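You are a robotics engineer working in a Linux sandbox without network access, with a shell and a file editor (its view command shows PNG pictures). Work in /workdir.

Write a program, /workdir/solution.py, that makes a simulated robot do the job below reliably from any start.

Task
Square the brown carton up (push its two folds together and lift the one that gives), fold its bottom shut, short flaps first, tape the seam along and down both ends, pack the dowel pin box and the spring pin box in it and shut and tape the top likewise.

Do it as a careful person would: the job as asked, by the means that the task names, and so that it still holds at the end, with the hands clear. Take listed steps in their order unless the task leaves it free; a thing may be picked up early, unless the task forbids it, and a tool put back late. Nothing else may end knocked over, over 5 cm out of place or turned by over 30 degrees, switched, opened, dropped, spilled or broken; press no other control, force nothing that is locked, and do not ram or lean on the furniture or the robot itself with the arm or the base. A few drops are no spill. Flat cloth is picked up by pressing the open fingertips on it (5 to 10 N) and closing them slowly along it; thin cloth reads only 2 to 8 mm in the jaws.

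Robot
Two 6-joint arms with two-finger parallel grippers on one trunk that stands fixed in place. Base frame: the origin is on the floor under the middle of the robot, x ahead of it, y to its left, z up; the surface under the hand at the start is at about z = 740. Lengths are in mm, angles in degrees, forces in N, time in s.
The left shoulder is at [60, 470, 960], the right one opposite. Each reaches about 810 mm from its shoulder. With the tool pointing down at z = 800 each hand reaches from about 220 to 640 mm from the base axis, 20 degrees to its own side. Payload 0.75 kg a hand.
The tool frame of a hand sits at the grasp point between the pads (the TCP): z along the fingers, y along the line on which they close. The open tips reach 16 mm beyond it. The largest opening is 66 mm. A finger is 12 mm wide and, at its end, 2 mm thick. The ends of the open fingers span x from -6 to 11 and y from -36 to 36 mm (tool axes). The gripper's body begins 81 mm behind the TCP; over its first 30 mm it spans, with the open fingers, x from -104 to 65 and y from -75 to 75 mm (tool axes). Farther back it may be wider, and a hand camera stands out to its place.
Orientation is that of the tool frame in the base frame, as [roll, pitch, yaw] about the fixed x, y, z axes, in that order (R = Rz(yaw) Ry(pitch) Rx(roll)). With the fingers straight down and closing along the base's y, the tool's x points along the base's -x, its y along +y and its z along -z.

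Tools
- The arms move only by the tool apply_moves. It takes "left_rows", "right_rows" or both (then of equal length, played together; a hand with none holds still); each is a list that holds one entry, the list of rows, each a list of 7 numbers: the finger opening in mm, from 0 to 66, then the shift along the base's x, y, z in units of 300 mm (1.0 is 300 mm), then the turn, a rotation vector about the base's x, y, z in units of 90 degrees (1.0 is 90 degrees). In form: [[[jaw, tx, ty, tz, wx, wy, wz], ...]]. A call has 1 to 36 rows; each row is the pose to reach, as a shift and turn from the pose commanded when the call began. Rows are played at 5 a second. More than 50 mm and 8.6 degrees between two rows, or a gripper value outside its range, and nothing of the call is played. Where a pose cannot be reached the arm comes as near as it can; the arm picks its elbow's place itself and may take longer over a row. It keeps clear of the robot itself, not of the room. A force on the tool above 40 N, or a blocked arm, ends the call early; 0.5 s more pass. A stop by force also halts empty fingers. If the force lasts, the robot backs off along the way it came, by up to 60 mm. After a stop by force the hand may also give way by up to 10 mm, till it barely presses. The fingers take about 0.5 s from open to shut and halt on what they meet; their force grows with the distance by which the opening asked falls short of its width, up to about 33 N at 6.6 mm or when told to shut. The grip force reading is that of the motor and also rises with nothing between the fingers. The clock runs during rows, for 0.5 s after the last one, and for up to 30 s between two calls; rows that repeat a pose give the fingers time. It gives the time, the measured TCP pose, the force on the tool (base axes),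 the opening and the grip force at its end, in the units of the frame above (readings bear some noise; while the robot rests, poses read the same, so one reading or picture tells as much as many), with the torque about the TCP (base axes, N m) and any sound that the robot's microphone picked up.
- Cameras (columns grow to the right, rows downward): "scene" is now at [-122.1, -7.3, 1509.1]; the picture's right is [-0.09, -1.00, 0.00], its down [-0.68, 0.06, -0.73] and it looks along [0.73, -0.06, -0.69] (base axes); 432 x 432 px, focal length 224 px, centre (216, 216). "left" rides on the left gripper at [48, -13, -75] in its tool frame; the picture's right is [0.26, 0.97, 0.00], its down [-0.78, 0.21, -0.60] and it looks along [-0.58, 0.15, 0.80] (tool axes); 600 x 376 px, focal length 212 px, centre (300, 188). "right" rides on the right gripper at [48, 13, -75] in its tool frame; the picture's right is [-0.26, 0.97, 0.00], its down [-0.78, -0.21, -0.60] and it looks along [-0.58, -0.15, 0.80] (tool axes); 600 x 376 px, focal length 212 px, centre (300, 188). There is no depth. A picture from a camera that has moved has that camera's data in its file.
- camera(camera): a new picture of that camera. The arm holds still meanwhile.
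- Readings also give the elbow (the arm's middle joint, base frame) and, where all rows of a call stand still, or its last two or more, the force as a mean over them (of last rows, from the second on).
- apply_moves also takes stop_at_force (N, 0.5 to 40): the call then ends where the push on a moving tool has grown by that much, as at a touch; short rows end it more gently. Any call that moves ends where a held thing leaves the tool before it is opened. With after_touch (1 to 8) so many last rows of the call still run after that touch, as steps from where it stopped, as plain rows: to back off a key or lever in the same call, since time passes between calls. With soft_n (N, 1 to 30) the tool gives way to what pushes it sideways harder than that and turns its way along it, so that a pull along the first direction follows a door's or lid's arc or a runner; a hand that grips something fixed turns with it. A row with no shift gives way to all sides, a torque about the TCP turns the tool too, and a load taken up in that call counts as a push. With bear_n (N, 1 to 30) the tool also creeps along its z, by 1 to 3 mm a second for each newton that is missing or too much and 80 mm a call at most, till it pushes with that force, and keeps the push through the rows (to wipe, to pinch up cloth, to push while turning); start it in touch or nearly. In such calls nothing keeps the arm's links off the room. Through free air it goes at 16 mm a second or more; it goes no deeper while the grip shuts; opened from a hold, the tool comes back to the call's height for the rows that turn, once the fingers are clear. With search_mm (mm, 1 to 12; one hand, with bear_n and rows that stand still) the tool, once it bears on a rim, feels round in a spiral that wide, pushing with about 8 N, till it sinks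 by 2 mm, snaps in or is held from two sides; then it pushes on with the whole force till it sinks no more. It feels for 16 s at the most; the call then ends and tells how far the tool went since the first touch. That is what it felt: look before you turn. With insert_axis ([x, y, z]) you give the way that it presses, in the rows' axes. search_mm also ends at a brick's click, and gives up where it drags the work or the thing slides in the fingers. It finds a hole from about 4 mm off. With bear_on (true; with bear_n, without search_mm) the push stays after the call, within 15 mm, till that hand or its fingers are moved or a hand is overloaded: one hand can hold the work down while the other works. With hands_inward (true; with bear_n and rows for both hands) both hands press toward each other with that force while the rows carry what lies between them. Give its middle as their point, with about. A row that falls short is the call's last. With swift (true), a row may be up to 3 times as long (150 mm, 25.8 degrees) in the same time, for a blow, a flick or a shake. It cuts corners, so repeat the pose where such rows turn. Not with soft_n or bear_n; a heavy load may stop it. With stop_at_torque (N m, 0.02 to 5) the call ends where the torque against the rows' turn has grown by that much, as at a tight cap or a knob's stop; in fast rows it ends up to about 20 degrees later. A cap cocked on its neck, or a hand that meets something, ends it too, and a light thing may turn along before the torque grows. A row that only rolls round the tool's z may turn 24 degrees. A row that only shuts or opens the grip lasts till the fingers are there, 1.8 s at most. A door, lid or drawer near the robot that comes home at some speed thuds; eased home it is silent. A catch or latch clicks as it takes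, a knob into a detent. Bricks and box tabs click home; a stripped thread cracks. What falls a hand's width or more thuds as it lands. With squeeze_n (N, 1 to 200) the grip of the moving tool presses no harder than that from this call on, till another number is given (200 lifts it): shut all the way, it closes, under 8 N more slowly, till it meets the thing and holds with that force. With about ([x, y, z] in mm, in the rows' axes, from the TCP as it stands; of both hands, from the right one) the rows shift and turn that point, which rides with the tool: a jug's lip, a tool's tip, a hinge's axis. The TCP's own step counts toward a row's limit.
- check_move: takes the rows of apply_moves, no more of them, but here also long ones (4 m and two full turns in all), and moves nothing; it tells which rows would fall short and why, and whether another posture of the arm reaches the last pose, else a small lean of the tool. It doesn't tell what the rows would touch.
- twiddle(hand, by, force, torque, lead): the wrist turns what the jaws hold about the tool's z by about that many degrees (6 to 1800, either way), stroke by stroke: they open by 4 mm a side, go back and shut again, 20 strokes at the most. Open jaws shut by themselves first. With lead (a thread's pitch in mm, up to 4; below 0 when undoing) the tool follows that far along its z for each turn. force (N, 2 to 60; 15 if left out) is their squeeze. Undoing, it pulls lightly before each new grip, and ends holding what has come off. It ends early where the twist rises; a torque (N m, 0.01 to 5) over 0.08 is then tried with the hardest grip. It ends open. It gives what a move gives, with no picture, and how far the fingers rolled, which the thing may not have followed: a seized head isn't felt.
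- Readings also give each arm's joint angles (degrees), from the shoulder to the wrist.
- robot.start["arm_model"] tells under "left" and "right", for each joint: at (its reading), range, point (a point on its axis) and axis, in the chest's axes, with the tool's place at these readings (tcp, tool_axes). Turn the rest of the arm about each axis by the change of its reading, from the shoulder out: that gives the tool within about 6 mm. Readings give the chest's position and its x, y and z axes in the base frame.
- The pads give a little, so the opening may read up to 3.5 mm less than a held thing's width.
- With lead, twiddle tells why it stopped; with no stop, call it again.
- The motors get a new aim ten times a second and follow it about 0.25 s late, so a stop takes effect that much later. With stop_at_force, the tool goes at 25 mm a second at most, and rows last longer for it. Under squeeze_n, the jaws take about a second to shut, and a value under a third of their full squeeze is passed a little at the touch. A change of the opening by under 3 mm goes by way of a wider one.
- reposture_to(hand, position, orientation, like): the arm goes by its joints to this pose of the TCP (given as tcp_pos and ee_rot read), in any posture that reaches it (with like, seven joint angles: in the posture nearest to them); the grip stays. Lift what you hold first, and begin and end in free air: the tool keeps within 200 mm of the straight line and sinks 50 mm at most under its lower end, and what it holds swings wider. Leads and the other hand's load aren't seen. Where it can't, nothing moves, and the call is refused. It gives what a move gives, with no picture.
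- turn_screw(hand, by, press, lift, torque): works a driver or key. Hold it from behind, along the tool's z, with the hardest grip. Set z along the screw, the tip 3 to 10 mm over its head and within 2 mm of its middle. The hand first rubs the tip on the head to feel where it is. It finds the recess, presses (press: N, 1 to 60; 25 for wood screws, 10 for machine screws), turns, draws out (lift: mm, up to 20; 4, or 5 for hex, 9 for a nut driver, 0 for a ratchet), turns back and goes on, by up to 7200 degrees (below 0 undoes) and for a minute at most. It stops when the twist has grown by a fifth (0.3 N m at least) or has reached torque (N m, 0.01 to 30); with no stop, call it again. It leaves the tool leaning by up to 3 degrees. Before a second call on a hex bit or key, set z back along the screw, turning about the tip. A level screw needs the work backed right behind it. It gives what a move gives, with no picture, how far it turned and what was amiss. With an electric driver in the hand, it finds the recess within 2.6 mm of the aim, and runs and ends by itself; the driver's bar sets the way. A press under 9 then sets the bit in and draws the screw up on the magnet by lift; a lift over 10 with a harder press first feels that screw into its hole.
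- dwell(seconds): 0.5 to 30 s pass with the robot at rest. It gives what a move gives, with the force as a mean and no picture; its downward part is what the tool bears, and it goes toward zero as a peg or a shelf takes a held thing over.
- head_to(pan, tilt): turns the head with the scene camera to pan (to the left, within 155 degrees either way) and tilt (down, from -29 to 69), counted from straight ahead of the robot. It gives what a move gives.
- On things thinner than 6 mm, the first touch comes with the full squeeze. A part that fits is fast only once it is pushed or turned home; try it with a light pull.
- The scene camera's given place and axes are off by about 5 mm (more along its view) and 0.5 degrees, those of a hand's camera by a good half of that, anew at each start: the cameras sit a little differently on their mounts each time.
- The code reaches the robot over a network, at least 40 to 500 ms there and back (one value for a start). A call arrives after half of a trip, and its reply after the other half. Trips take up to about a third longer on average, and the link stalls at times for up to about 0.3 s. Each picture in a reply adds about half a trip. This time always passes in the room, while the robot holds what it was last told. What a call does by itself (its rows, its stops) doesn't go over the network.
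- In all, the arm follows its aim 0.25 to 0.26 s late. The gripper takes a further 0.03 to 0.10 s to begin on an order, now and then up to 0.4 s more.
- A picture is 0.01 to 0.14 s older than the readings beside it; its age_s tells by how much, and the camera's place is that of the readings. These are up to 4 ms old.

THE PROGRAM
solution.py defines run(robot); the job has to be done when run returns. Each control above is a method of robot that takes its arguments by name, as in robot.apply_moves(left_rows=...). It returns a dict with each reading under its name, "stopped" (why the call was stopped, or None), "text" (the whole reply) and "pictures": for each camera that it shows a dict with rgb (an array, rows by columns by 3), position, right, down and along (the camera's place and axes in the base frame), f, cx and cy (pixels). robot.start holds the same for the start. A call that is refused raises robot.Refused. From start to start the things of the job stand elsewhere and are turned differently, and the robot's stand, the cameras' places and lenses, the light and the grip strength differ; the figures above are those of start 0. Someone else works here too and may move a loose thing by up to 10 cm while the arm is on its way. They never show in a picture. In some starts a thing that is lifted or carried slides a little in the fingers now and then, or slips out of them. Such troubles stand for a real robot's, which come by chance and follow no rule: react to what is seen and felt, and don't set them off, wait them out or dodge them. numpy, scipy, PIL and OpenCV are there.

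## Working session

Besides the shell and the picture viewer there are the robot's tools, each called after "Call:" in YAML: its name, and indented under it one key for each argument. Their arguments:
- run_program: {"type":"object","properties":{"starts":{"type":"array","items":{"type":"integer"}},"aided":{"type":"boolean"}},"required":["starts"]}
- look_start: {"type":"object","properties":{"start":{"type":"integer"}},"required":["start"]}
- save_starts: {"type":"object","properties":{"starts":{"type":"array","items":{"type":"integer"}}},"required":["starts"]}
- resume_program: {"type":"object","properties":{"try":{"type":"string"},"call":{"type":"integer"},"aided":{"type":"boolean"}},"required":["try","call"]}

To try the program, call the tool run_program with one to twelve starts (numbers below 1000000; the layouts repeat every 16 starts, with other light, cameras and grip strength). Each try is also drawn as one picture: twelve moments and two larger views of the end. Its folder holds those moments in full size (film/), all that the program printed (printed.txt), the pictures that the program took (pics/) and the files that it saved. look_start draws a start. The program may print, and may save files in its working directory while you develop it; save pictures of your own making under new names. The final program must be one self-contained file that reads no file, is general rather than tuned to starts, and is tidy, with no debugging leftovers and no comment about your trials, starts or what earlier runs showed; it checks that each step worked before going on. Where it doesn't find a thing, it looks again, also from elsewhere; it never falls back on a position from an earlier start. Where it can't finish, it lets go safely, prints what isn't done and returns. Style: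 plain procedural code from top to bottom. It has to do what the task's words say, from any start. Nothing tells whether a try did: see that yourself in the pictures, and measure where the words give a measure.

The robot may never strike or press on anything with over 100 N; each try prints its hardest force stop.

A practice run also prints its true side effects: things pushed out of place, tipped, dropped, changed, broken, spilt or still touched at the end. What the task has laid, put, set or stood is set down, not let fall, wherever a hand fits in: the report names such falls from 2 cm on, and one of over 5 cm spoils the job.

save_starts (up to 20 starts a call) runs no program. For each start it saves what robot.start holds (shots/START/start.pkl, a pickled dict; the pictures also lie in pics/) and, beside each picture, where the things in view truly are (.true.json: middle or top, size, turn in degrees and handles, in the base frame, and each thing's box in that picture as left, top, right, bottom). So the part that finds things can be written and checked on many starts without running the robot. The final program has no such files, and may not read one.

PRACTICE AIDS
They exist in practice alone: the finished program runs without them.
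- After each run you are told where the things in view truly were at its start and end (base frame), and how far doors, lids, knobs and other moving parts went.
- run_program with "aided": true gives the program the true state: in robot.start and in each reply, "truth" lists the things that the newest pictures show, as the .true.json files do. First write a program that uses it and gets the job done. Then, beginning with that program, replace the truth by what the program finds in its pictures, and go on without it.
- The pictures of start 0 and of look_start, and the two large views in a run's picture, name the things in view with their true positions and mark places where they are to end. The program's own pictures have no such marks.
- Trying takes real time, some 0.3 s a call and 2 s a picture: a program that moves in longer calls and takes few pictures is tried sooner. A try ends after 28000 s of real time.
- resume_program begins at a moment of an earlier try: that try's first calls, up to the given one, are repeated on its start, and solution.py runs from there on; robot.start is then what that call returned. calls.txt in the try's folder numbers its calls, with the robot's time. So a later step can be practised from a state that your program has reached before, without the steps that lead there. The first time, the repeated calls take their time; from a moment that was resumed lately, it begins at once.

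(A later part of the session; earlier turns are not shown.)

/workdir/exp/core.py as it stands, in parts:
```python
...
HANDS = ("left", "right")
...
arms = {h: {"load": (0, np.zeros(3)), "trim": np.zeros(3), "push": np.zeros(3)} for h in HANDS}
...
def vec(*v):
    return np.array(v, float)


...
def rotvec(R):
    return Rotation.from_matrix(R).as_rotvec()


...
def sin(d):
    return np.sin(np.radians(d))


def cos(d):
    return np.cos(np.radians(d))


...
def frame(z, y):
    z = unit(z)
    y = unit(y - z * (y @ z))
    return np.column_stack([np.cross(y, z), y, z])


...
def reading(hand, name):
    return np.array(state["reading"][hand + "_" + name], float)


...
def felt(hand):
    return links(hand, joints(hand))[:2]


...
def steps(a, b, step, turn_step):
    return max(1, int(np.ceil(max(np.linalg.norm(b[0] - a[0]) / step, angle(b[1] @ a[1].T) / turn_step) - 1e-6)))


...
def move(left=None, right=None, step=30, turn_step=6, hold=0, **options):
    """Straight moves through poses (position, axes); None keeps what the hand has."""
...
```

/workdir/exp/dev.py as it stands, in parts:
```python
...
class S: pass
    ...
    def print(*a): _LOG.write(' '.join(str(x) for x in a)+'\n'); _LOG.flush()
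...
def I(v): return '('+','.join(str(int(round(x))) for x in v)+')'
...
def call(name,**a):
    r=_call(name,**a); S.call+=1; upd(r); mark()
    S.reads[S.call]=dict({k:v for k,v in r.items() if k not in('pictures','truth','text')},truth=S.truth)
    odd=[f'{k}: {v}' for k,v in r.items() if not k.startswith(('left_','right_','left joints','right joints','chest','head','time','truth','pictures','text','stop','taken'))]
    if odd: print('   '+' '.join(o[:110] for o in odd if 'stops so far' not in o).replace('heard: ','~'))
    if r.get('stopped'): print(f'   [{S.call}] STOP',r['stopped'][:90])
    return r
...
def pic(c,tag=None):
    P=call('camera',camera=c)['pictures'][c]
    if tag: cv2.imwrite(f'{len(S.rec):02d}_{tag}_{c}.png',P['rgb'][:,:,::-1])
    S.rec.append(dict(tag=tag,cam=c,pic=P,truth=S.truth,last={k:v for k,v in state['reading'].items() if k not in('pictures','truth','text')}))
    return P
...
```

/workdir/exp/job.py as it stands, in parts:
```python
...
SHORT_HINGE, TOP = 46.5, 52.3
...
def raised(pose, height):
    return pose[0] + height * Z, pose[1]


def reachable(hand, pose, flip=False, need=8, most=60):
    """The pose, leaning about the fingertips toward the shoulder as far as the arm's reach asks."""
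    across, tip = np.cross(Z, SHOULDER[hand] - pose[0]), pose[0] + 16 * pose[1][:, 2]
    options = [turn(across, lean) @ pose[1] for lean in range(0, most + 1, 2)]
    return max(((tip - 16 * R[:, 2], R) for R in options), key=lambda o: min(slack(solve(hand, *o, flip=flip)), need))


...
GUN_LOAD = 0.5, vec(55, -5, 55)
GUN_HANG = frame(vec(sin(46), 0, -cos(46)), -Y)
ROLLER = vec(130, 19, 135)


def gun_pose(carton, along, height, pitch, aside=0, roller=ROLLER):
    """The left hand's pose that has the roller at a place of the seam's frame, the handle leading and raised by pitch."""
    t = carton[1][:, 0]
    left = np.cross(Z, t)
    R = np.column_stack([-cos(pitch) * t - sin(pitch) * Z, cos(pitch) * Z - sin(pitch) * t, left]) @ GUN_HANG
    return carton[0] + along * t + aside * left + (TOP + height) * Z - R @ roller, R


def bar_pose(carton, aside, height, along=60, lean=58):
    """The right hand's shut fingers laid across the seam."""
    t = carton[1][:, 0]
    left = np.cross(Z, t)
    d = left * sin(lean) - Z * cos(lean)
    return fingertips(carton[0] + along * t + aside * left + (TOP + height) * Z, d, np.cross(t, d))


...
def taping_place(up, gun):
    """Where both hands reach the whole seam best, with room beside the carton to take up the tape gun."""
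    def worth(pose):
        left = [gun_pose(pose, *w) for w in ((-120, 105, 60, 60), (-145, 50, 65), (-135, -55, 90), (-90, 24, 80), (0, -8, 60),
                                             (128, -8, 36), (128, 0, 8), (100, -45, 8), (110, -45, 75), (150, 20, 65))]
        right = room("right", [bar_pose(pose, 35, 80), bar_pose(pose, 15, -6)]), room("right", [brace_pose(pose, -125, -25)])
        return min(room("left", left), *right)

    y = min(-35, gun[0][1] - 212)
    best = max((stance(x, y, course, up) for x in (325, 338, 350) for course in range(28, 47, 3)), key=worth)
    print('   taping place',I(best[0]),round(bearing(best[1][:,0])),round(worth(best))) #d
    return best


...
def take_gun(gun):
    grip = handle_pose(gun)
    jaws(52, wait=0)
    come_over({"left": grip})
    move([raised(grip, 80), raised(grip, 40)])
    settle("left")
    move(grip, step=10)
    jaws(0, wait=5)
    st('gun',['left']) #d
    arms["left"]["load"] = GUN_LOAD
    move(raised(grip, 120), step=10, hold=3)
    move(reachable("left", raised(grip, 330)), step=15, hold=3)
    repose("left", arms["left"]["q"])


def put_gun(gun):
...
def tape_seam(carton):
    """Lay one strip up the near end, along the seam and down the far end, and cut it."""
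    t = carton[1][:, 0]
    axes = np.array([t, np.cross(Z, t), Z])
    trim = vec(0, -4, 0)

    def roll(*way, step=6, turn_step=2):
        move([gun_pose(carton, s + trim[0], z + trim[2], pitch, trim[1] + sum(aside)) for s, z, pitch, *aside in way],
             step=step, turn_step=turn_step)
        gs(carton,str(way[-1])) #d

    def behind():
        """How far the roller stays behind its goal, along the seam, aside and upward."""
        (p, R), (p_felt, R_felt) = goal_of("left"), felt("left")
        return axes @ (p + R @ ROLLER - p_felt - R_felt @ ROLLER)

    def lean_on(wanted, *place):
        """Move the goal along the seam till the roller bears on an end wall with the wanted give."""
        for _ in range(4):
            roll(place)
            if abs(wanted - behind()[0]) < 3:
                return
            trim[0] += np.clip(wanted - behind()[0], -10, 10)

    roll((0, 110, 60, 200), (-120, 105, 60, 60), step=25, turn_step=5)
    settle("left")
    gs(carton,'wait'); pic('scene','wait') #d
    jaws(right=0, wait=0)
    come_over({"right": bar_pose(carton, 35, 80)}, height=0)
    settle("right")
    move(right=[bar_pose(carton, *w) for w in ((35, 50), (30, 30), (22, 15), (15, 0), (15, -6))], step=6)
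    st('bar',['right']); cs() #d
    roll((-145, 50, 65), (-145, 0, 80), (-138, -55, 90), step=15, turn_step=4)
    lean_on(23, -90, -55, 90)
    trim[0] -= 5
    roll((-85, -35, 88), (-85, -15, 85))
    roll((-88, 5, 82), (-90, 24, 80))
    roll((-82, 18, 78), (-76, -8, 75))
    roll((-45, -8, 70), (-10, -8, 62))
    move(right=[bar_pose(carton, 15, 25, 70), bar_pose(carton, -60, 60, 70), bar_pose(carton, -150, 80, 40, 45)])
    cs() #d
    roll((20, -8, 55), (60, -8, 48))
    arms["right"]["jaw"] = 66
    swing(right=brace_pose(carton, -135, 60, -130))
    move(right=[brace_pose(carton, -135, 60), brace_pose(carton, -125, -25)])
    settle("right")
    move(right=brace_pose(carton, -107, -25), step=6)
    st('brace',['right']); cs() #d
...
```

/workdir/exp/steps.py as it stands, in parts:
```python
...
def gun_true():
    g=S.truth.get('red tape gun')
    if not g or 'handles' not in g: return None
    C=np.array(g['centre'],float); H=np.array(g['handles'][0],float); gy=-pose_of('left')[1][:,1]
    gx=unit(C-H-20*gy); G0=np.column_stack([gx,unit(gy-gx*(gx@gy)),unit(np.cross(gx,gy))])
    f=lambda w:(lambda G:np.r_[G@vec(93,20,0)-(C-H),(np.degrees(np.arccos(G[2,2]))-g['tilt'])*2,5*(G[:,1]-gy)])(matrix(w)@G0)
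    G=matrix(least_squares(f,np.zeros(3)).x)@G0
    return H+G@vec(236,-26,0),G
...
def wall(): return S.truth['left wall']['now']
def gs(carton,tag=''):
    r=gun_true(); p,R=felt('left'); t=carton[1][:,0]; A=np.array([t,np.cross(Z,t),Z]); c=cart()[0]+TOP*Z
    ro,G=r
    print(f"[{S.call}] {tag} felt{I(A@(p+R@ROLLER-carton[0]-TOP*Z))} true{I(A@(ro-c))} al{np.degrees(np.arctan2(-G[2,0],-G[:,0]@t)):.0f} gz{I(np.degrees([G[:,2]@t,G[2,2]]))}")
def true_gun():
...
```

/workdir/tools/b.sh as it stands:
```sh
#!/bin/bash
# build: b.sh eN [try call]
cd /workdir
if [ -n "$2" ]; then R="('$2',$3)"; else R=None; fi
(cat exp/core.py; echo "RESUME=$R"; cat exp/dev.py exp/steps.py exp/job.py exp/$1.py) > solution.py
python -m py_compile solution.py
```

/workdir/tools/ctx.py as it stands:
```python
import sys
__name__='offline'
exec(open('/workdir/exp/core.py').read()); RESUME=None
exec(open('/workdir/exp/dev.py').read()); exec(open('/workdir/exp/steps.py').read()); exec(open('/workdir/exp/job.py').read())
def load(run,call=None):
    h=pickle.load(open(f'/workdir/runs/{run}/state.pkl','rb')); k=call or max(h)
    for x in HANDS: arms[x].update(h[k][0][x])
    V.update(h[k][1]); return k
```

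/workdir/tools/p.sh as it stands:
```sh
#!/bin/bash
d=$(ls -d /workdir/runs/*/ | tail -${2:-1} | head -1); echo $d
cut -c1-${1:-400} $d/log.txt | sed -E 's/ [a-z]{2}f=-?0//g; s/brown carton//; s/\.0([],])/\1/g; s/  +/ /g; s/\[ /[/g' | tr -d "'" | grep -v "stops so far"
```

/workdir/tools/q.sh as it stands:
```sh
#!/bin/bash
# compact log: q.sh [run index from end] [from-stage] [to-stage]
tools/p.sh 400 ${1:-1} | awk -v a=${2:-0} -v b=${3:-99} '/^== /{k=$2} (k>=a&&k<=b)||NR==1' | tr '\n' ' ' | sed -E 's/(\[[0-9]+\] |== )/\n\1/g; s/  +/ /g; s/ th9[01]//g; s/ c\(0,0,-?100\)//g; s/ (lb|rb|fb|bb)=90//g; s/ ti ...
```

```bash
cd /workdir && python - <<'E'
s=open('exp/job.py').read()
s=s.replace('''GUN_HANG = frame(vec(sin(46), 0, -cos(46)), -Y)
ROLLER = vec(130, 19, 135)
''','''GUN_HOLD = vec(130, 19, 135), frame(vec(sin(46), 0, -cos(46)), -Y).T
''')
s=s.replace("def gun_pose(carton, along, height, pitch, aside=0, roller=ROLLER):","def gun_pose(carton, along, height, pitch, aside=0, hold=GUN_HOLD):")
s=s.replace("left]) @ GUN_HANG\n","left]) @ hold[1].T\n").replace("(TOP + height) * Z - R @ roller, R","(TOP + height) * Z - R @ hold[0], R")
s=s.replace('''    arms["left"]["load"] = GUN_LOAD
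    move(raised(grip, 120), step=10, hold=3)
    move(reachable("left", raised(grip, 330)), step=15, hold=3)
''','''    arms["left"]["load"] = GUN_LOAD
    move(raised(grip, 170), step=10, hold=5, squeeze_n=18)
    print('   lifted',reading('left','opening'),reading('left','grip_force'),hang_true()) #d
    move(reachable("left", raised(grip, 330)), step=15, hold=3, squeeze_n=200)
    print('   lifted',reading('left','opening'),reading('left','grip_force'),hang_true()) #d
''')
s=s.replace('''    trim = vec(0, -4, 0)
''','''    trim, hold = np.zeros(3), GUN_HOLD
''')
s=s.replace("trim[1] + sum(aside)) for","trim[1] + sum(aside), hold) for").replace("gs(carton,str(way[-1])) #d","gs(carton,str(way[-1]),hold) #d")
s=s.replace("p + R @ ROLLER - p_felt - R_felt @ ROLLER","p + R @ hold[0] - p_felt - R_felt @ hold[0]")
s=s.replace('''    gs(carton,'wait'); pic('scene','wait') #d
''','''    pic('scene','wait'); call('dwell',seconds=.5); hold=see_hold() #d
''')
s=s.replace('''    lean_on(23, -90''','''    pic('scene','near'); call('dwell',seconds=.5); hold=see_hold() #d
    lean_on(23, -90''')
s=s.replace("bar_pose(carton, -60, 60, 70), bar_pose(carton, -150, 80, 40, 45)]","bar_pose(carton, -55, 55, 60, 52), bar_pose(carton, -130, 70, 20, 35)]")
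s=s.replace("for course in range(28, 47, 3))","for course in range(36, 53, 2))")
open('exp/job.py','w').write(s)
s=open('exp/steps.py').read()
s=s.replace("def gs(carton,tag=''):","def gs(carton,tag,hold):").replace("p+R@ROLLER","p+R@hold[0]")
s+='''
def hang_true():
    ro,G=gun_true(); p,R=felt('left'); return I(R.T@(ro-p))+I(np.degrees(rotvec(R.T@G@GUN_HOLD[1].T)))
def see_hold():
    ro,G=gun_true(); p,R=felt('left'); print('   hold',hang_true()); return R.T@(ro-p),R.T@G
'''
open('exp/steps.py','w').write(s)
E
tools/b.sh m1 runs/072_start0 133
```

```text
(no output)
```

Call:
resume_program:
  try: "runs/072_start0"
  call: 133
  aided: true

```text
start 0: the program ran to its end; ended at 385 s after 81 calls; force stops 15, the hardest at 40 N; side effects: tape gun on the floor; picture: runs/074_start0/film.png
truly, at the start (base frame, mm): dowel pin box middle [597.0, 88.0, 757.0], turned 96.0 degrees; brown carton inside top [357.0, -32.0, 813.0], turned -101.0 degrees; spring pin box middle [580.0, -133.0, 757.0], turned 153.0 degrees; brown carton back wall middle [374.0, -177.0, 751.0], turned to 178.0 degrees (shut 90.0, open 0.0); brown carton back top flap middle [459.0, -194.0, 751.0], turned to 0.0 degrees (shut 90.0, open 0.0); brown carton back bottom flap middle [289.0, -161.0, 751.0], turned to 0.0 degrees (shut 90.0, open 0.0); red tape gun middle [415.0, 239.0, 769.0], turned 2.0 degrees; brown carton left bottom flap middle [326.0, 5.0, 748.0], turned to 0.0 degrees (shut 90.0, open 0.0); brown carton left wall middle [407.0, -10.0, 748.0], turned to 2.0 degrees (shut 90.0, open 0.0); brown carton front bottom flap middle [316.0, -24.0, 742.0], turned to 0.0 degrees (shut 90.0, open 0.0); brown carton front top flap middle [486.0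, -56.0, 742.0], turned to 0.0 degrees (shut 90.0, open 0.0); brown carton left top flap middle [487.0, -26.0, 748.0], turned to 0.0 degrees (shut 90.0, open 0.0)
truly, at the end (base frame, mm): brown carton middle [535.0, 191.0, 861.0], turned -127.0 degrees; dowel pin box middle [657.0, 63.0, 757.0], turned 61.0 degrees; brown carton inside top [592.0, 147.0, 906.0], turned -127.0 degrees; spring pin box middle [580.0, -133.0, 757.0], turned 153.0 degrees; brown carton right bottom flap middle [551.0, 91.0, 903.0], turned to 98.1 degrees (shut 90.0, open 0.0); brown carton left bottom flap middle [629.0, 199.0, 904.0], turned to 96.2 degrees (shut 90.0, open 0.0); brown carton right wall middle [529.0, 63.0, 861.0], turned to 87.2 degrees (shut 90.0, open 0.0); brown carton back bottom flap middle [623.0, 116.0, 935.0], turned to 50.9 degrees (shut 90.0, open 0.0); brown carton front bottom flap middle [557.0, 174.0, 934.0], turned to 52.3 degrees (shut 90.0, open 0.0); brown carton left wall middle [652.0, 226.0, 861.0], turned to 87.2 degrees (shut 90.0, open 0.0); brown carton back wall middle [645.0, 99.0, 861.0], turned to 92.8 degrees (shut 90.0, open 0.0); brown carton right top flap middle [529.0, 64.0, 779.0], turned to 1.3 degrees (shut 90.0, open 0.0); brown carton left top flap middle [652.0, 226.0, 779.0], turned to 0.3 degrees (shut 90.0, open 0.0); brown carton front top flap middle [533.0, 192.0, 775.0], turned to -4.3 degrees (shut 90.0, open 0.0); carton leaflet middle [843.0, 77.0, 873.0], turned -79.0 degrees
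truly, parts that move: brown carton back wall turns from 90 (shut) to 0 (open) degrees: 178 at the start, 90.8 to 178 on the way, 92.8 at the end; brown carton back top flap turns from 90 (shut) to 0 (open) degrees: 0 at the start, 0 to 0 on the way, 0 at the end; brown carton back bottom flap turns from 90 (shut) to 0 (open) degrees: 0 at the start, 0 to 88.5 on the way, 50.9 at the end; brown carton left bottom flap turns from 90 (shut) to 0 (open) degrees: 0 at the start, 0 to 96.9 on the way, 96.2 at the end; brown carton left wall turns from 90 (shut) to 0 (open) degrees: 2 at the start, 2 to 89.2 on the way, 87.2 at the end; brown carton front bottom flap turns from 90 (shut) to 0 (open) degrees: 0 at the start, 0 to 90.2 on the way, 52.3 at the end; brown carton front top flap turns from 90 (shut) to 0 (open) degrees: 0 at the start, -7.3 to 1.6 on the way, -4.3 at the end; brown carton left top flap turns from 90 (shut) to 0 (open) degrees: 0 at the start, 0 to 0.3 on the way, 0.3 at the end
```

```bash
cd /workdir && tools/q.sh 1 0 10 | cut -c1-250
```

```text
/workdir/runs/074_start0/ resume C(327,-39,861) a(66,75,0) th87 bb=50 fb=47 lb=97 rb=99 
== 6 tape @135 
[143] gun: L (371,221,762) d(-1,2,0) F(-2,-1,10) o22.3 lifted 21.6 17.9 (143,44,129)(-2,0,3) lifted 21.5 32.5 (143,48,127)(-5,0,2) 
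[148] (-120, 105, 60, 60) felt(-120,57,106) true(-125,60,104) al60 gz(0,-4) hold (135,15,136)(1,-3,1) 
[155] bar: R (360,15,931) d(-6,8,15) F(7,8,16) C(334,-44,861) a(66,75,0) th87 bb=85 fb=89 lb=97 rb=99 
[156] (-138, -55, 90) felt(-138,0,-55) true(-131,13,-56) al91 gz(-1,1) hold (140,21,134)(-1,-2,-1) 
[159] STOP stopped in row 3 (left hand): the force on the tool passed its limit at 40 N (the readings 
[159] (-90, -55, 90) felt(-118,10,-97) true(-117,19,-97) al93 gz(-2,4) 
[160] STOP stopped in row 4 (left hand): the force on the tool passed its limit at 40 N (the readings 
[160] (-90, -55, 90) felt(-118,9,-103) true(-115,15,-102) al94 gz(0,4) 
[161] STOP stopped in row 4 (left hand): the force on the tool passed its limit at 40 N (the readings 
[161] (-90, -55, 90) felt(-117,11,-113) true(-116,14,-113) al93 gz(3,4) 
[162] STOP stopped in row 4 (left hand): the force on the tool passed its limit at 40 N (the readings 
[162] (-90, -55, 90) felt(-116,12,-118) true(-115,15,-118) al94 gz(0,4) 
[163] STOP stopped in row 4 (left hand): the force on the tool passed its limit at 40 N (the readings 
[163] (-85, -15, 85) felt(-116,11,-125) true(-115,18,-124) al94 gz(-1,5) 
[164] STOP stopped in row 4 (left hand): the force on the tool passed its limit at 40 N (the readings 
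[164] (-90, 24, 80) felt(-115,12,-129) true(-116,17,-129) al93 gz(0,5) 
[165] STOP stopped in row 4 (left hand): the force on the tool passed its limit at 40 N (the readings 
[165] (-76, -8, 75) felt(-115,12,-134) true(-114,19,-133) al93 gz(-1,6) 
[166] STOP stopped in row 4 (left hand): the force on the tool passed its limit at 40 N (the readings 
[166] (-10, -8, 62) felt(-114,12,-141) true(-114,14,-141) al92 gz(4,6) C(334,-42,861) a(66,75,0) th87 bb=50 fb=52 lb=97 rb=99 
[168] STOP stopped in row 3 (left hand): the force on the tool passed its limit at 40 N (the readings 
[168] (60, -8, 48) felt(-105,9,-152) true(-114,12,-152) al93 gz(2,6) right hand out of reach, approached as far as the arm can: row 3 (row 3: the arm would meet the other arm; sho 
[170] STOP stopped in row 4 (right hand): the force on the tool passed its limit at 40 N (the reading 
[171] STOP stopped in row 8 (right hand): the force on the tool passed its limit at 40 N (the reading 
[171] brace: R (339,-226,1009) d(0,0,0) F(0,-2,-2) C(339,-36,861) a(66,76,0) th87 bb=50 fb=52 lb=97 rb=99 
[172] STOP stopped in row 4 (left hand): the force on the tool passed its limit at 40 N (the readings 
[172] (105, -8, 41) felt(-99,16,-155) true(-113,23,-154) al92 gz(-1,7) 
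[173] STOP stopped in row 3 (left hand): the force on the tool passed its limit at 40 N (the readings 
[173] (111, -8, 38) felt(-97,17,-159) true(-113,28,-158) al91 gz(-6,8) 
[174] STOP stopped in row 4 (left hand): the force on the tool passed its limit at 40 N (the readings 
[174] (117, -8, 38) felt(-95,15,-160) true(-116,25,-160) al90 gz(-4,8) 
[176] (123, -8, 38) felt(155,-10,12) true(-110,-37,16) al37 gz(-2,-4) 
[177] (129, -8, 38) felt(160,-10,12) true(-109,-40,16) al36 gz(-2,-4) 
[178] (135, -8, 38) felt(164,-9,13) true(-105,-41,16) al37 gz(-2,-4) 
[179] (141, -8, 38) felt(172,-9,13) true(-101,-43,17) al37 gz(-2,-4) 
[180] (147, -8, 38) felt(177,-8,13) true(-99,-45,16) al37 gz(-2,-4) 
[181] (124, 0, 8) felt(175,-10,26) true(-109,-45,27) al7 gz(-4,-4) 
[182] (106, -3, 8) felt(160,-10,20) true(-113,-41,20) al7 gz(-4,-4) 
[183] (106, -3, 8) felt(149,-10,19) true(-114,-41,19) al7 gz(-4,-4) 
[184] (106, -3, 8) felt(139,-9,20) true(-114,-41,20) al7 gz(-4,-4) 
[185] (106, -3, 8) felt(131,-10,19) true(-116,-42,21) al7 gz(-4,-4) 
[186] (106, -15, 8) felt(120,-11,10) true(-123,-42,10) al7 gz(-4,-4) 
[187] (104, -28, 8) felt(117,-13,5) true(-124,-43,2) al6 gz(-4,-3) 
[188] (104, -28, 8) felt(108,-12,3) true(-129,-45,1) al7 gz(-4,-4) 
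[189] (104, -28, 8) felt(100,-13,2) true(-131,-45,1) al7 gz(-4,-4) 
[190] (104, -28, 8) felt(88,-13,2) true(-132,-44,1) al7 gz(-4,-4) 
[191] (104, -42, 8) felt(80,-14,-2) true(-132,-45,-3) al5 gz(-5,-4) 
[193] (112, -45, 78) felt(83,-10,-28) true(-138,-47,-23) al76 gz(1,-4) 
[194] (100, 110, 60, 200) felt(73,191,129) true(-163,148,137) al58 gz(0,-5) 
[203] STOP stopped in row 14 (left hand): the force on the tool passed its limit at 40 N (the reading taped C(590,145,861) a(60,80,0) th87 bb=51 fb=52 ft=-4 lb=96 rb=98 ape gun:(443,355,1044) yaw30 tilt66 
== 7 slew @210 room [-99, -99] ~thud, thud ~thud EXC slew:carry(start, end, 6, Y, 62, start[1].T @ (25 * Z), squeeze) | carry:move(**both(start, -25)) | move:raise Trouble(f"the {h} hand cannot reach {then[h][0].round( <run_path>.Trouble: the left ha
```

```bash
cd /workdir && cat > tools/rd.py <<'E'
exec(open('/workdir/tools/ctx.py').read())
import glob
R=pickle.load(open(glob.glob(f'/workdir/runs/{sys.argv[1]}*')[0]+'/reads.pkl','rb'))
for k in range(int(sys.argv[2]),int(sys.argv[3])+1):
    r=R[k]; print(k,r['time_s'],*[f"{h[0]}{I(r[h+'_tcp_pos'])} F{I(r[h+'_force'])} q{I(np.array(r[h+'_joint angles'])[[0,1,3,4,5,6]])} o{r[h+'_opening']}" for h in (sys.argv[4:] or HANDS)],(r.get('stopped') or '')[:400])
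E
python tools/rd.py 074 155 160 left; python tools/rd.py 073 154 161 left
```

```text
155 262.6 l(254,-38,1197) F(-2,6,-8) q(69,6,72,-1,49,41) o21.5 
156 266.7 l(238,-166,1052) F(-1,15,-8) q(82,52,18,-28,78,41) o21.5 
154 260.5 l(257,-39,1196) F(-2,6,-8) q(69,6,72,-1,49,40) o21.9 
155 264.4 l(229,-162,1048) F(-2,26,-12) q(83,42,39,-32,66,46) o21.9 
156 266.7 l(249,-131,1051) F(-1,-27,0) q(80,32,56,-30,57,49) o22.0 
157 267.5 l(250,-128,1051) F(0,-28,0) q(80,32,57,-30,57,49) o22.0 
158 269.8 l(263,-117,1091) F(-3,-5,-10) q(77,28,55,-24,57,45) o22.0 
159 272.1 l(281,-104,1131) F(-1,0,-11) q(74,27,50,-19,61,40) o21.9 
160 274.6 l(298,-80,1112) F(5,-15,8) q(70,19,68,-14,46,40) o21.9 
161 279.1 l(368,0,1098) F(8,-13,5) q(53,9,87,20,33,13) o21.9 Traceback (most recent call last):
  File "/workdir/tools/rd.py", line 5, in <module>
    r=R[k]; print(k,r['time_s'],*[f"{h[0]}{I(r[h+'_tcp_pos'])} F{I(r[h+'_force'])} q{I(np.array(r[h+'_joint angles'])[[0,1,3,4,5,6]])} o{r[h+'_opening']}" for h in (sys.argv[4:] or HANDS)],(r.get('stopped') or '')[:400])
                    ~^^^^^^^^^^
KeyError: 'time_s'
```

```bash
cd /workdir
python - <<'E'
import cv2,numpy as np,glob,pickle
I=[]
for s in range(16):
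    P=pickle.load(open(f'shots/{s}/start.pkl','rb'))['pictures']['scene']
    # rectify the table plane: x 200..800 up, y 650..-650 right
    xs,ys=np.meshgrid(np.arange(800,200,-3.3),np.arange(650,-650,-3.3),indexing='ij')
    d=np.stack([xs,ys,0*xs+745],-1)-P['position']; z=d@P['along']
    u=P['cx']+P['f']*(d@P['right'])/z; v=P['cy']+P['f']*(d@P['down'])/z
    a=cv2.remap(P['rgb'][:,:,::-1].copy(),u.astype(np.float32),v.astype(np.float32),cv2.INTER_LINEAR)
    cv2.putText(a,str(s),(3,14),0,.55,(0,255,255),2); cv2.line(a,(197,170),(197,182),(0,255,255)); I.append(a)
cv2.imwrite('view/a.png',np.vstack([np.hstack(I[i:i+4]) for i in range(0,16,4)]))
E
```

```text
(no output)
```

View /workdir/view/a.png

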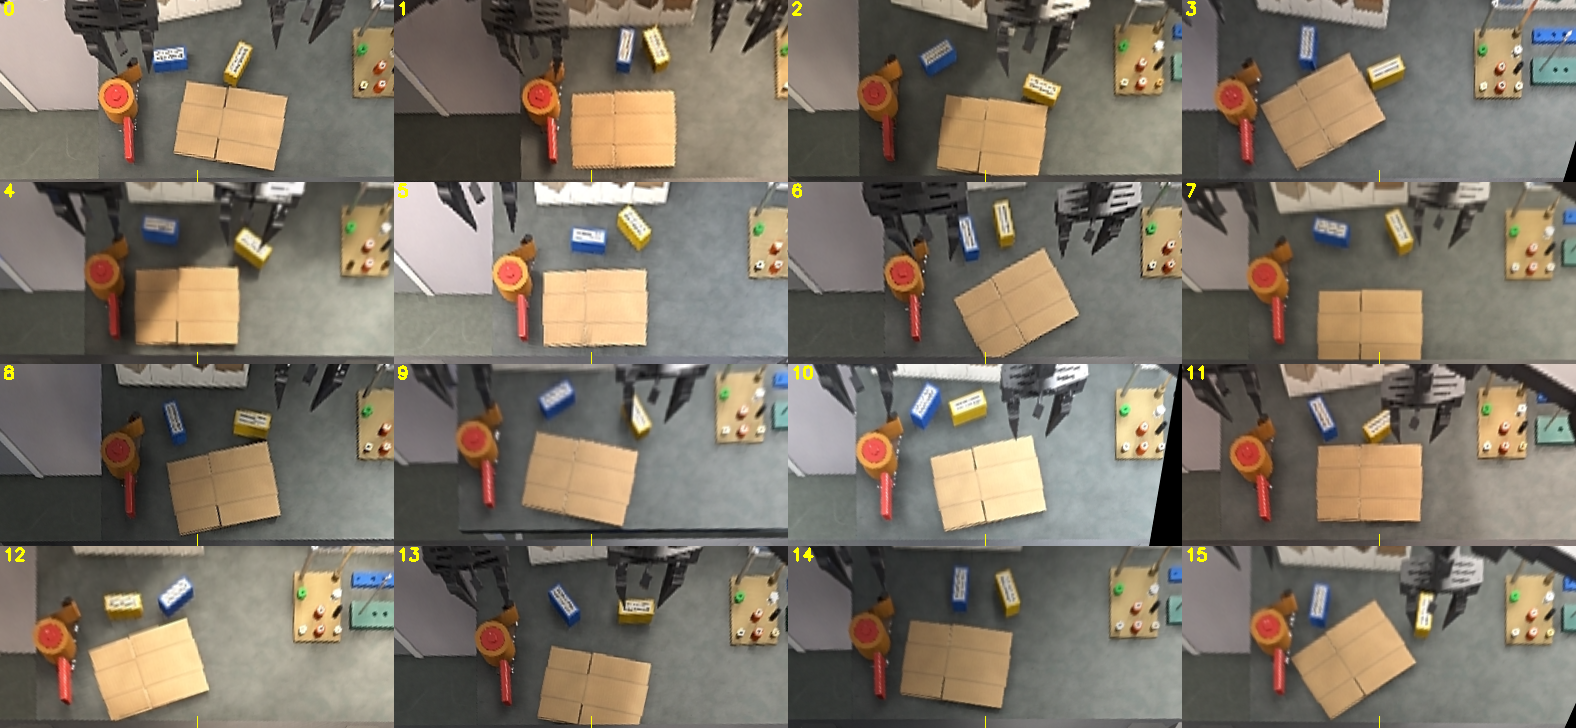

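```bash
cd /workdir; ls; wc -l exp/*.py; cat exp/core.py
```

```text
__pycache__
exp
pics
runs
shots
solution.py
start0
tools
view
  332 exp/core.py
   81 exp/dev.py
   19 exp/e1.py
   22 exp/e10.py
   15 exp/e11.py
    9 exp/e12.py
   11 exp/e13.py
   24 exp/e14.py
   26 exp/e15.py
   13 exp/e16.py
   11 exp/e17.py
    8 exp/e18.py
   29 exp/e19.py
   17 exp/e2.py
    6 exp/e20.py
   16 exp/e21.py
   13 exp/e22.py
    8 exp/e23.py
   14 exp/e24.py
   17 exp/e25.py
   33 exp/e26.py
   35 exp/e27.py
    6 exp/e28.py
    2 exp/e29.py
   27 exp/e3.py
   30 exp/e4.py
   21 exp/e5.py
   14 exp/e6.py
   32 exp/e7.py
   18 exp/e8.py
   17 exp/e9.py
  546 exp/job.py
  226 exp/job_old.py
   67 exp/kin.py
   89 exp/lib0.py
   78 exp/lib1.py
   35 exp/m1.py
   47 exp/steps.py
 2014 total
from itertools import product

import numpy as np
import cv2
from scipy.optimize import least_squares
from scipy.spatial.transform import Rotation

X, Y, Z = np.eye(3)
HANDS = ("left", "right")
SIDE = {"left": 1, "right": -1}
SHOULDER = {h: np.array([60.0, 470 * SIDE[h], 960]) for h in HANDS}
LIMITS = np.array([[-172, 172], [-102, 68], [18, 175], [-172, 172], [-103, 124], [-172, 172]], float)
TOOL = np.array([[0, 0, 1], [0, 1, 0], [-1, 0, 0]], float)
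SAG = np.array([0, 2.85, 1.05, 4.5, 1.3, 0])
FRICTION = np.array([0.15, 0.25, 0.36, 0.2, 0.27, 0.26])
FRICTION_LOAD = np.array([0, 1.6, 0.47, 0.6, 0, 0])
GIVE = np.array([0.26, 0.19, 0.2, 0.65, 0.54, 4])
LOAD_BEND = np.array([0, 0, 0, 17.5, 16, 0])

state = {}
arms = {h: {"load": (0, np.zeros(3)), "trim": np.zeros(3), "push": np.zeros(3)} for h in HANDS}


class Trouble(Exception):
    """A step could not be done."""


def vec(*v):
    return np.array(v, float)


def unit(v):
    return np.asarray(v, float) / np.linalg.norm(v)


def turn(axis, degrees):
    return Rotation.from_rotvec(unit(axis) * np.radians(degrees)).as_matrix()


def rotvec(R):
    return Rotation.from_matrix(R).as_rotvec()


def matrix(w):
    return Rotation.from_rotvec(w).as_matrix()


def angle(R):
    return np.degrees(np.linalg.norm(rotvec(R)))


def sin(d):
    return np.sin(np.radians(d))


def cos(d):
    return np.cos(np.radians(d))


def heading(d):
    return vec(cos(d), sin(d), 0)


def bearing(v):
    return np.degrees(np.arctan2(v[1], v[0]))


def wrap(d, period=360):
    return (d + period / 2) % period - period / 2


def frame(z, y):
    z = unit(z)
    y = unit(y - z * (y @ z))
    return np.column_stack([np.cross(y, z), y, z])


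def rx(d):
    return np.array([[1, 0, 0], [0, cos(d), -sin(d)], [0, sin(d), cos(d)]])


def ry(d):
    return np.array([[cos(d), 0, sin(d)], [0, 1, 0], [-sin(d), 0, cos(d)]])


def rz(d):
    return np.array([[cos(d), -sin(d), 0], [sin(d), cos(d), 0], [0, 0, 1]])


# ---------------------------------------------------------------- arms

def links(hand, q):
    """TCP, tool axes, and each joint's axis and a point on it."""
    s = SIDE[hand]
    shoulder = SHOULDER[hand]
    upper = rz(-s * q[0]) @ ry(q[1])
    elbow = shoulder + upper @ [60, 0, 300]
    fore = upper @ ry(q[2] - 90)
    wrist = elbow + 300 * fore[:, 0]
    rolled = fore @ rx(-s * q[3])
    end = rolled @ ry(q[4]) @ rx(-s * q[5])
    axes = np.array([-s * Z, upper[:, 1], upper[:, 1], -s * fore[:, 0], rolled[:, 1], -s * end[:, 0]])
    return wrist + 200 * end[:, 0], end @ TOOL, axes, np.array([shoulder, shoulder, elbow, wrist, wrist, wrist])


def solve(hand, p, R, near=None, flip=False):
    """Joint angles for a pose, in the posture nearest to near; None if it is too far away."""
    s = SIDE[hand]
    w = p - 200 * R[:, 2] - SHOULDER[hand]
    d, a = np.linalg.norm(w), np.hypot(60, 300)
    c1, c2 = (a * a + d * d - 9e4) / (2 * a * d), (a * a + 9e4 - d * d) / (600 * a)
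    if max(abs(c1), abs(c2)) > 1:
        return None
    offset = np.degrees(np.arctan2(60, 300))
    q1 = np.degrees(np.arctan2(np.hypot(w[0], w[1]), w[2]) - np.arccos(c1)) - offset
    q2 = 180 - np.degrees(np.arccos(c2)) + offset
    M = (rz(bearing(w)) @ ry(q1 + q2 - 90)).T @ R @ TOOL.T
    q = vec(-s * bearing(w), q1, q2, -s * np.degrees(np.arctan2(M[1, 0], -M[2, 0])),
            np.degrees(np.arccos(np.clip(M[0, 0], -1, 1))), -s * np.degrees(np.arctan2(M[0, 1], M[0, 2])))
    both = [q, wrap(q * [1, 1, 1, 1, -1, 1] + [0, 0, 0, 180, 0, 180])]
    if near is None:
        return both[int(flip)]
    return min((near + wrap(c - near) for c in both), key=lambda c: np.abs(c - near).sum())


def slack(q):
    return -99 if q is None else np.minimum(q - LIMITS[:, 0], LIMITS[:, 1] - q).min()


def room(hand, poses, flip=False):
    """The least distance (degrees) from a joint's end or a straight wrist along a chain of poses."""
    q, least = None, 99
    for pose in poses:
        q = solve(hand, pose[0], pose[1], q, flip)
        least = min(least, slack(q))
        if q is None:
            break
        least = min(least, (-q[4] if flip else q[4]) - 5)
    return least


def call(name, **args):
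    reply = getattr(state["robot"], name)(**args)
    if "left_tcp_pos" in reply:
        state["reading"] = reply
    return reply


def reading(hand, name):
    return np.array(state["reading"][hand + "_" + name], float)


def pose_of(hand):
    return reading(hand, "tcp_pos"), Rotation.from_euler("xyz", reading(hand, "ee_rot"), degrees=True).as_matrix()


def levers(hand, q, point, force=-Z):
    """The torque (N m) that a force at a point of the tool has about each joint."""
    p, R, axes, points = links(hand, q)
    return np.einsum("ij,ij->i", np.cross(p + R @ point - points, force), axes) / 1000


def joints(hand):
    """The measured joint angles, with the bend that the hand's load adds beyond the motors."""
    q = solve(hand, *pose_of(hand), reading(hand, "joint angles")[[0, 1, 3, 4, 5, 6]])
    mass, point = arms[hand]["load"]
    return q + mass * LOAD_BEND * levers(hand, q, point)


def felt(hand):
    return links(hand, joints(hand))[:2]


def goal_of(hand):
    return links(hand, arms[hand]["q"])[:2]


def lag(hand):
    return goal_of(hand)[0] - felt(hand)[0]


def adopt(hand):
    """Take the measured pose as both goal and command, as the robot does after a stop."""
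    arms[hand].update(q=joints(hand), sent=pose_of(hand), way=np.zeros(6), bias=np.zeros(6), trim=np.zeros(3),
                      push=np.zeros(3))


def command(hand):
    """The pose to ask for so that the soft joints come to rest at the goal."""
    arm = arms[hand]
    mass, point = arm["load"]
    own, load = levers(hand, arm["q"], -100 * Z), mass * levers(hand, arm["q"], point)
    droop = SAG * own + (9.81 * GIVE + LOAD_BEND) * load - GIVE * levers(hand, arm["q"], 16 * Z, arm["push"])
    q = arm["q"] + arm["bias"] - droop + (FRICTION + FRICTION_LOAD * np.abs(own + 0.5 * load)) * arm["way"]
    p, R = links(hand, np.clip(q, LIMITS[:, 0] - 2, LIMITS[:, 1] + 1))[:2]
    return p + arm["trim"], R


def between(a, b, t):
    return a[0] + (b[0] - a[0]) * t, matrix(rotvec(b[1] @ a[1].T) * t) @ a[1]


def steps(a, b, step, turn_step):
    return max(1, int(np.ceil(max(np.linalg.norm(b[0] - a[0]) / step, angle(b[1] @ a[1].T) / turn_step) - 1e-6)))


def play(plan, hold=0, pushes=None, **options):
    """Play equally long lists of joint goals; False if the robot stopped early."""
    rows = {h: [arms[h]["sent"]] for h in plan}
    count = len(next(iter(plan.values())))
    for k in range(count):
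        aims = {}
        for h in plan:
            arm = arms[h]
            if pushes and h in pushes:
                arm["push"] = arm["push"] + (pushes[h] - arm["push"]) / (count - k)
            arm["way"] = np.clip(arm["way"] + (plan[h][k] - arm["q"]) / 0.15, -1, 1)
            arm["q"] = plan[h][k]
            aims[h] = command(h)
        n = max(steps(rows[h][-1], aims[h], 49, 8.4) for h in plan)
        for h in plan:
            last = rows[h][-1]
            rows[h] += [between(last, aims[h], (i + 1) / n) for i in range(n)]
    rows = {h: r[1:] + r[-1:] * hold for h, r in rows.items()}
    for first in range(0, len(next(iter(rows.values()))), 36):
        args = {}
        for h, r in rows.items():
            p0, R0 = arms[h]["sent"]
            part = r[first:first + 36]
            args[h + "_rows"] = [[[float(arms[h]["jaw"]), *((p - p0) / 300).tolist(),
                                   *(rotvec(R @ R0.T) / (np.pi / 2)).tolist()] for p, R in part]]
            arms[h]["sent"] = part[-1]
        reply = call("apply_moves", **args, **options)
        if reply["stopped"] or "out of reach" in reply["text"]:
            for h in plan:
                adopt(h)
            state["stop"] = reply["stopped"] or "out of reach"
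            return False
    return True


def move(left=None, right=None, step=30, turn_step=6, hold=0, **options):
    """Straight moves through poses (position, axes); None keeps what the hand has."""
    routes = {h: r if isinstance(r, list) else [r] for h, r in zip(HANDS, (left, right)) if r is not None}
    plan = {h: [arms[h]["q"]] for h in routes}
    now = {h: goal_of(h) for h in routes}
    for k in range(max(map(len, routes.values()))):
        then = {}
        for h, r in routes.items():
            pose = (*r[min(k, len(r) - 1)], None, None)
            then[h] = tuple(now[h][i] if pose[i] is None else pose[i] for i in range(2))
        n = max(steps(now[h], then[h], step, turn_step) for h in routes)
        for h in routes:
            for i in range(n):
                q = solve(h, *between(now[h], then[h], (i + 1) / n), plan[h][-1])
                if slack(q) < 0:
                    raise Trouble(f"the {h} hand cannot reach {then[h][0].round()}")
                plan[h].append(q)
        now = then
    return play({h: p[1:] for h, p in plan.items()}, hold, **options)


def shift(left=None, right=None, **options):
    return move(*[None if d is None else (goal_of(h)[0] + d,) for h, d in zip(HANDS, (left, right))], **options)


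def posture(hand, pose, flip=False):
    q = solve(hand, *pose, flip=flip)
    if slack(q) < 0:
        raise Trouble(f"the {hand} hand cannot reach {pose[0].round()}")
    return q


def sweep(ends):
    """Go to joint angles through free air: the TCP along a line where it can, the wrist by its joints."""
    lines = {h: (goal_of(h)[0], links(h, q)[0]) for h, q in ends.items()}
    n = 1 + int(max(max(np.abs(q - arms[h]["q"]).max() / 7, np.linalg.norm(lines[h][1] - lines[h][0]) / 35)
                    for h, q in ends.items()))
    plan = {h: [] for h in ends}
    for h, (p0, p1) in lines.items():
        for t in np.arange(1, n + 1) / n:
            mixed = arms[h]["q"] + (ends[h] - arms[h]["q"]) * t
            for _ in range(3):
                tcp, _, axes, points = links(h, mixed)
                J = np.radians(np.cross(axes[:3], tcp - points[:3]).T)
                mixed[:3] += np.linalg.solve(J.T @ J + 0.3 * np.eye(3), J.T @ (p0 + (p1 - p0) * t - tcp))
                mixed = np.clip(mixed, LIMITS[:, 0], LIMITS[:, 1])
            plan[h].append(mixed)
    return play(plan)


def swing(left=None, right=None, flip=False):
    return sweep({h: posture(h, pose, flip) for h, pose in zip(HANDS, (left, right)) if pose is not None})


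def repose(hand, q):
    """Let the robot go to joint angles by its own way; this also sets its command anew."""
    arms[hand].update(way=np.clip((q - arms[hand]["q"]) / 0.15, -1, 1), q=q, bias=np.zeros(6), trim=np.zeros(3),
                      push=np.zeros(3))
    p, R = arms[hand]["sent"] = command(hand)
    call("reposture_to", hand=hand, position=p.tolist(), like=np.insert(q, 2, 0).tolist(),
         orientation=Rotation.from_matrix(R).as_euler("xyz", degrees=True).tolist())


def settle(*hands, tolerance=2, tries=2):
    """Take out what is left between goal and reading, in free air."""
    for _ in range(tries):
        off = [h for h in hands if np.linalg.norm(lag(h)) > tolerance]
        if not off:
            return
        for h in off:
            arm = arms[h]
            error = arm["q"] - joints(h)
            matters = np.abs(error) > [0.12, 0.12, 0.15, 0.3, 0.3, 0.5]
            arm["bias"] = arm["bias"] + 0.7 * error * matters
            arm["way"] = np.where(matters, np.sign(error), arm["way"])
        play({h: [arms[h]["q"]] for h in off})


def jaws(left=None, right=None, wait=3, **options):
    hands = [h for h, j in zip(HANDS, (left, right)) if j is not None]
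    for h, j in zip(HANDS, (left, right)):
        if j is not None:
            arms[h]["jaw"] = j
    return play({h: [arms[h]["q"]] for h in hands}, wait, **options)



def press(left=None, right=None, rows=5, hold=0):
    """Let the hands push with these forces (N) where they stand, raising them row by row."""
    ends = {h: f for h, f in zip(HANDS, (left, right)) if f is not None}
    return play({h: [arms[h]["q"]] * rows for h in ends}, hold, ends)
```

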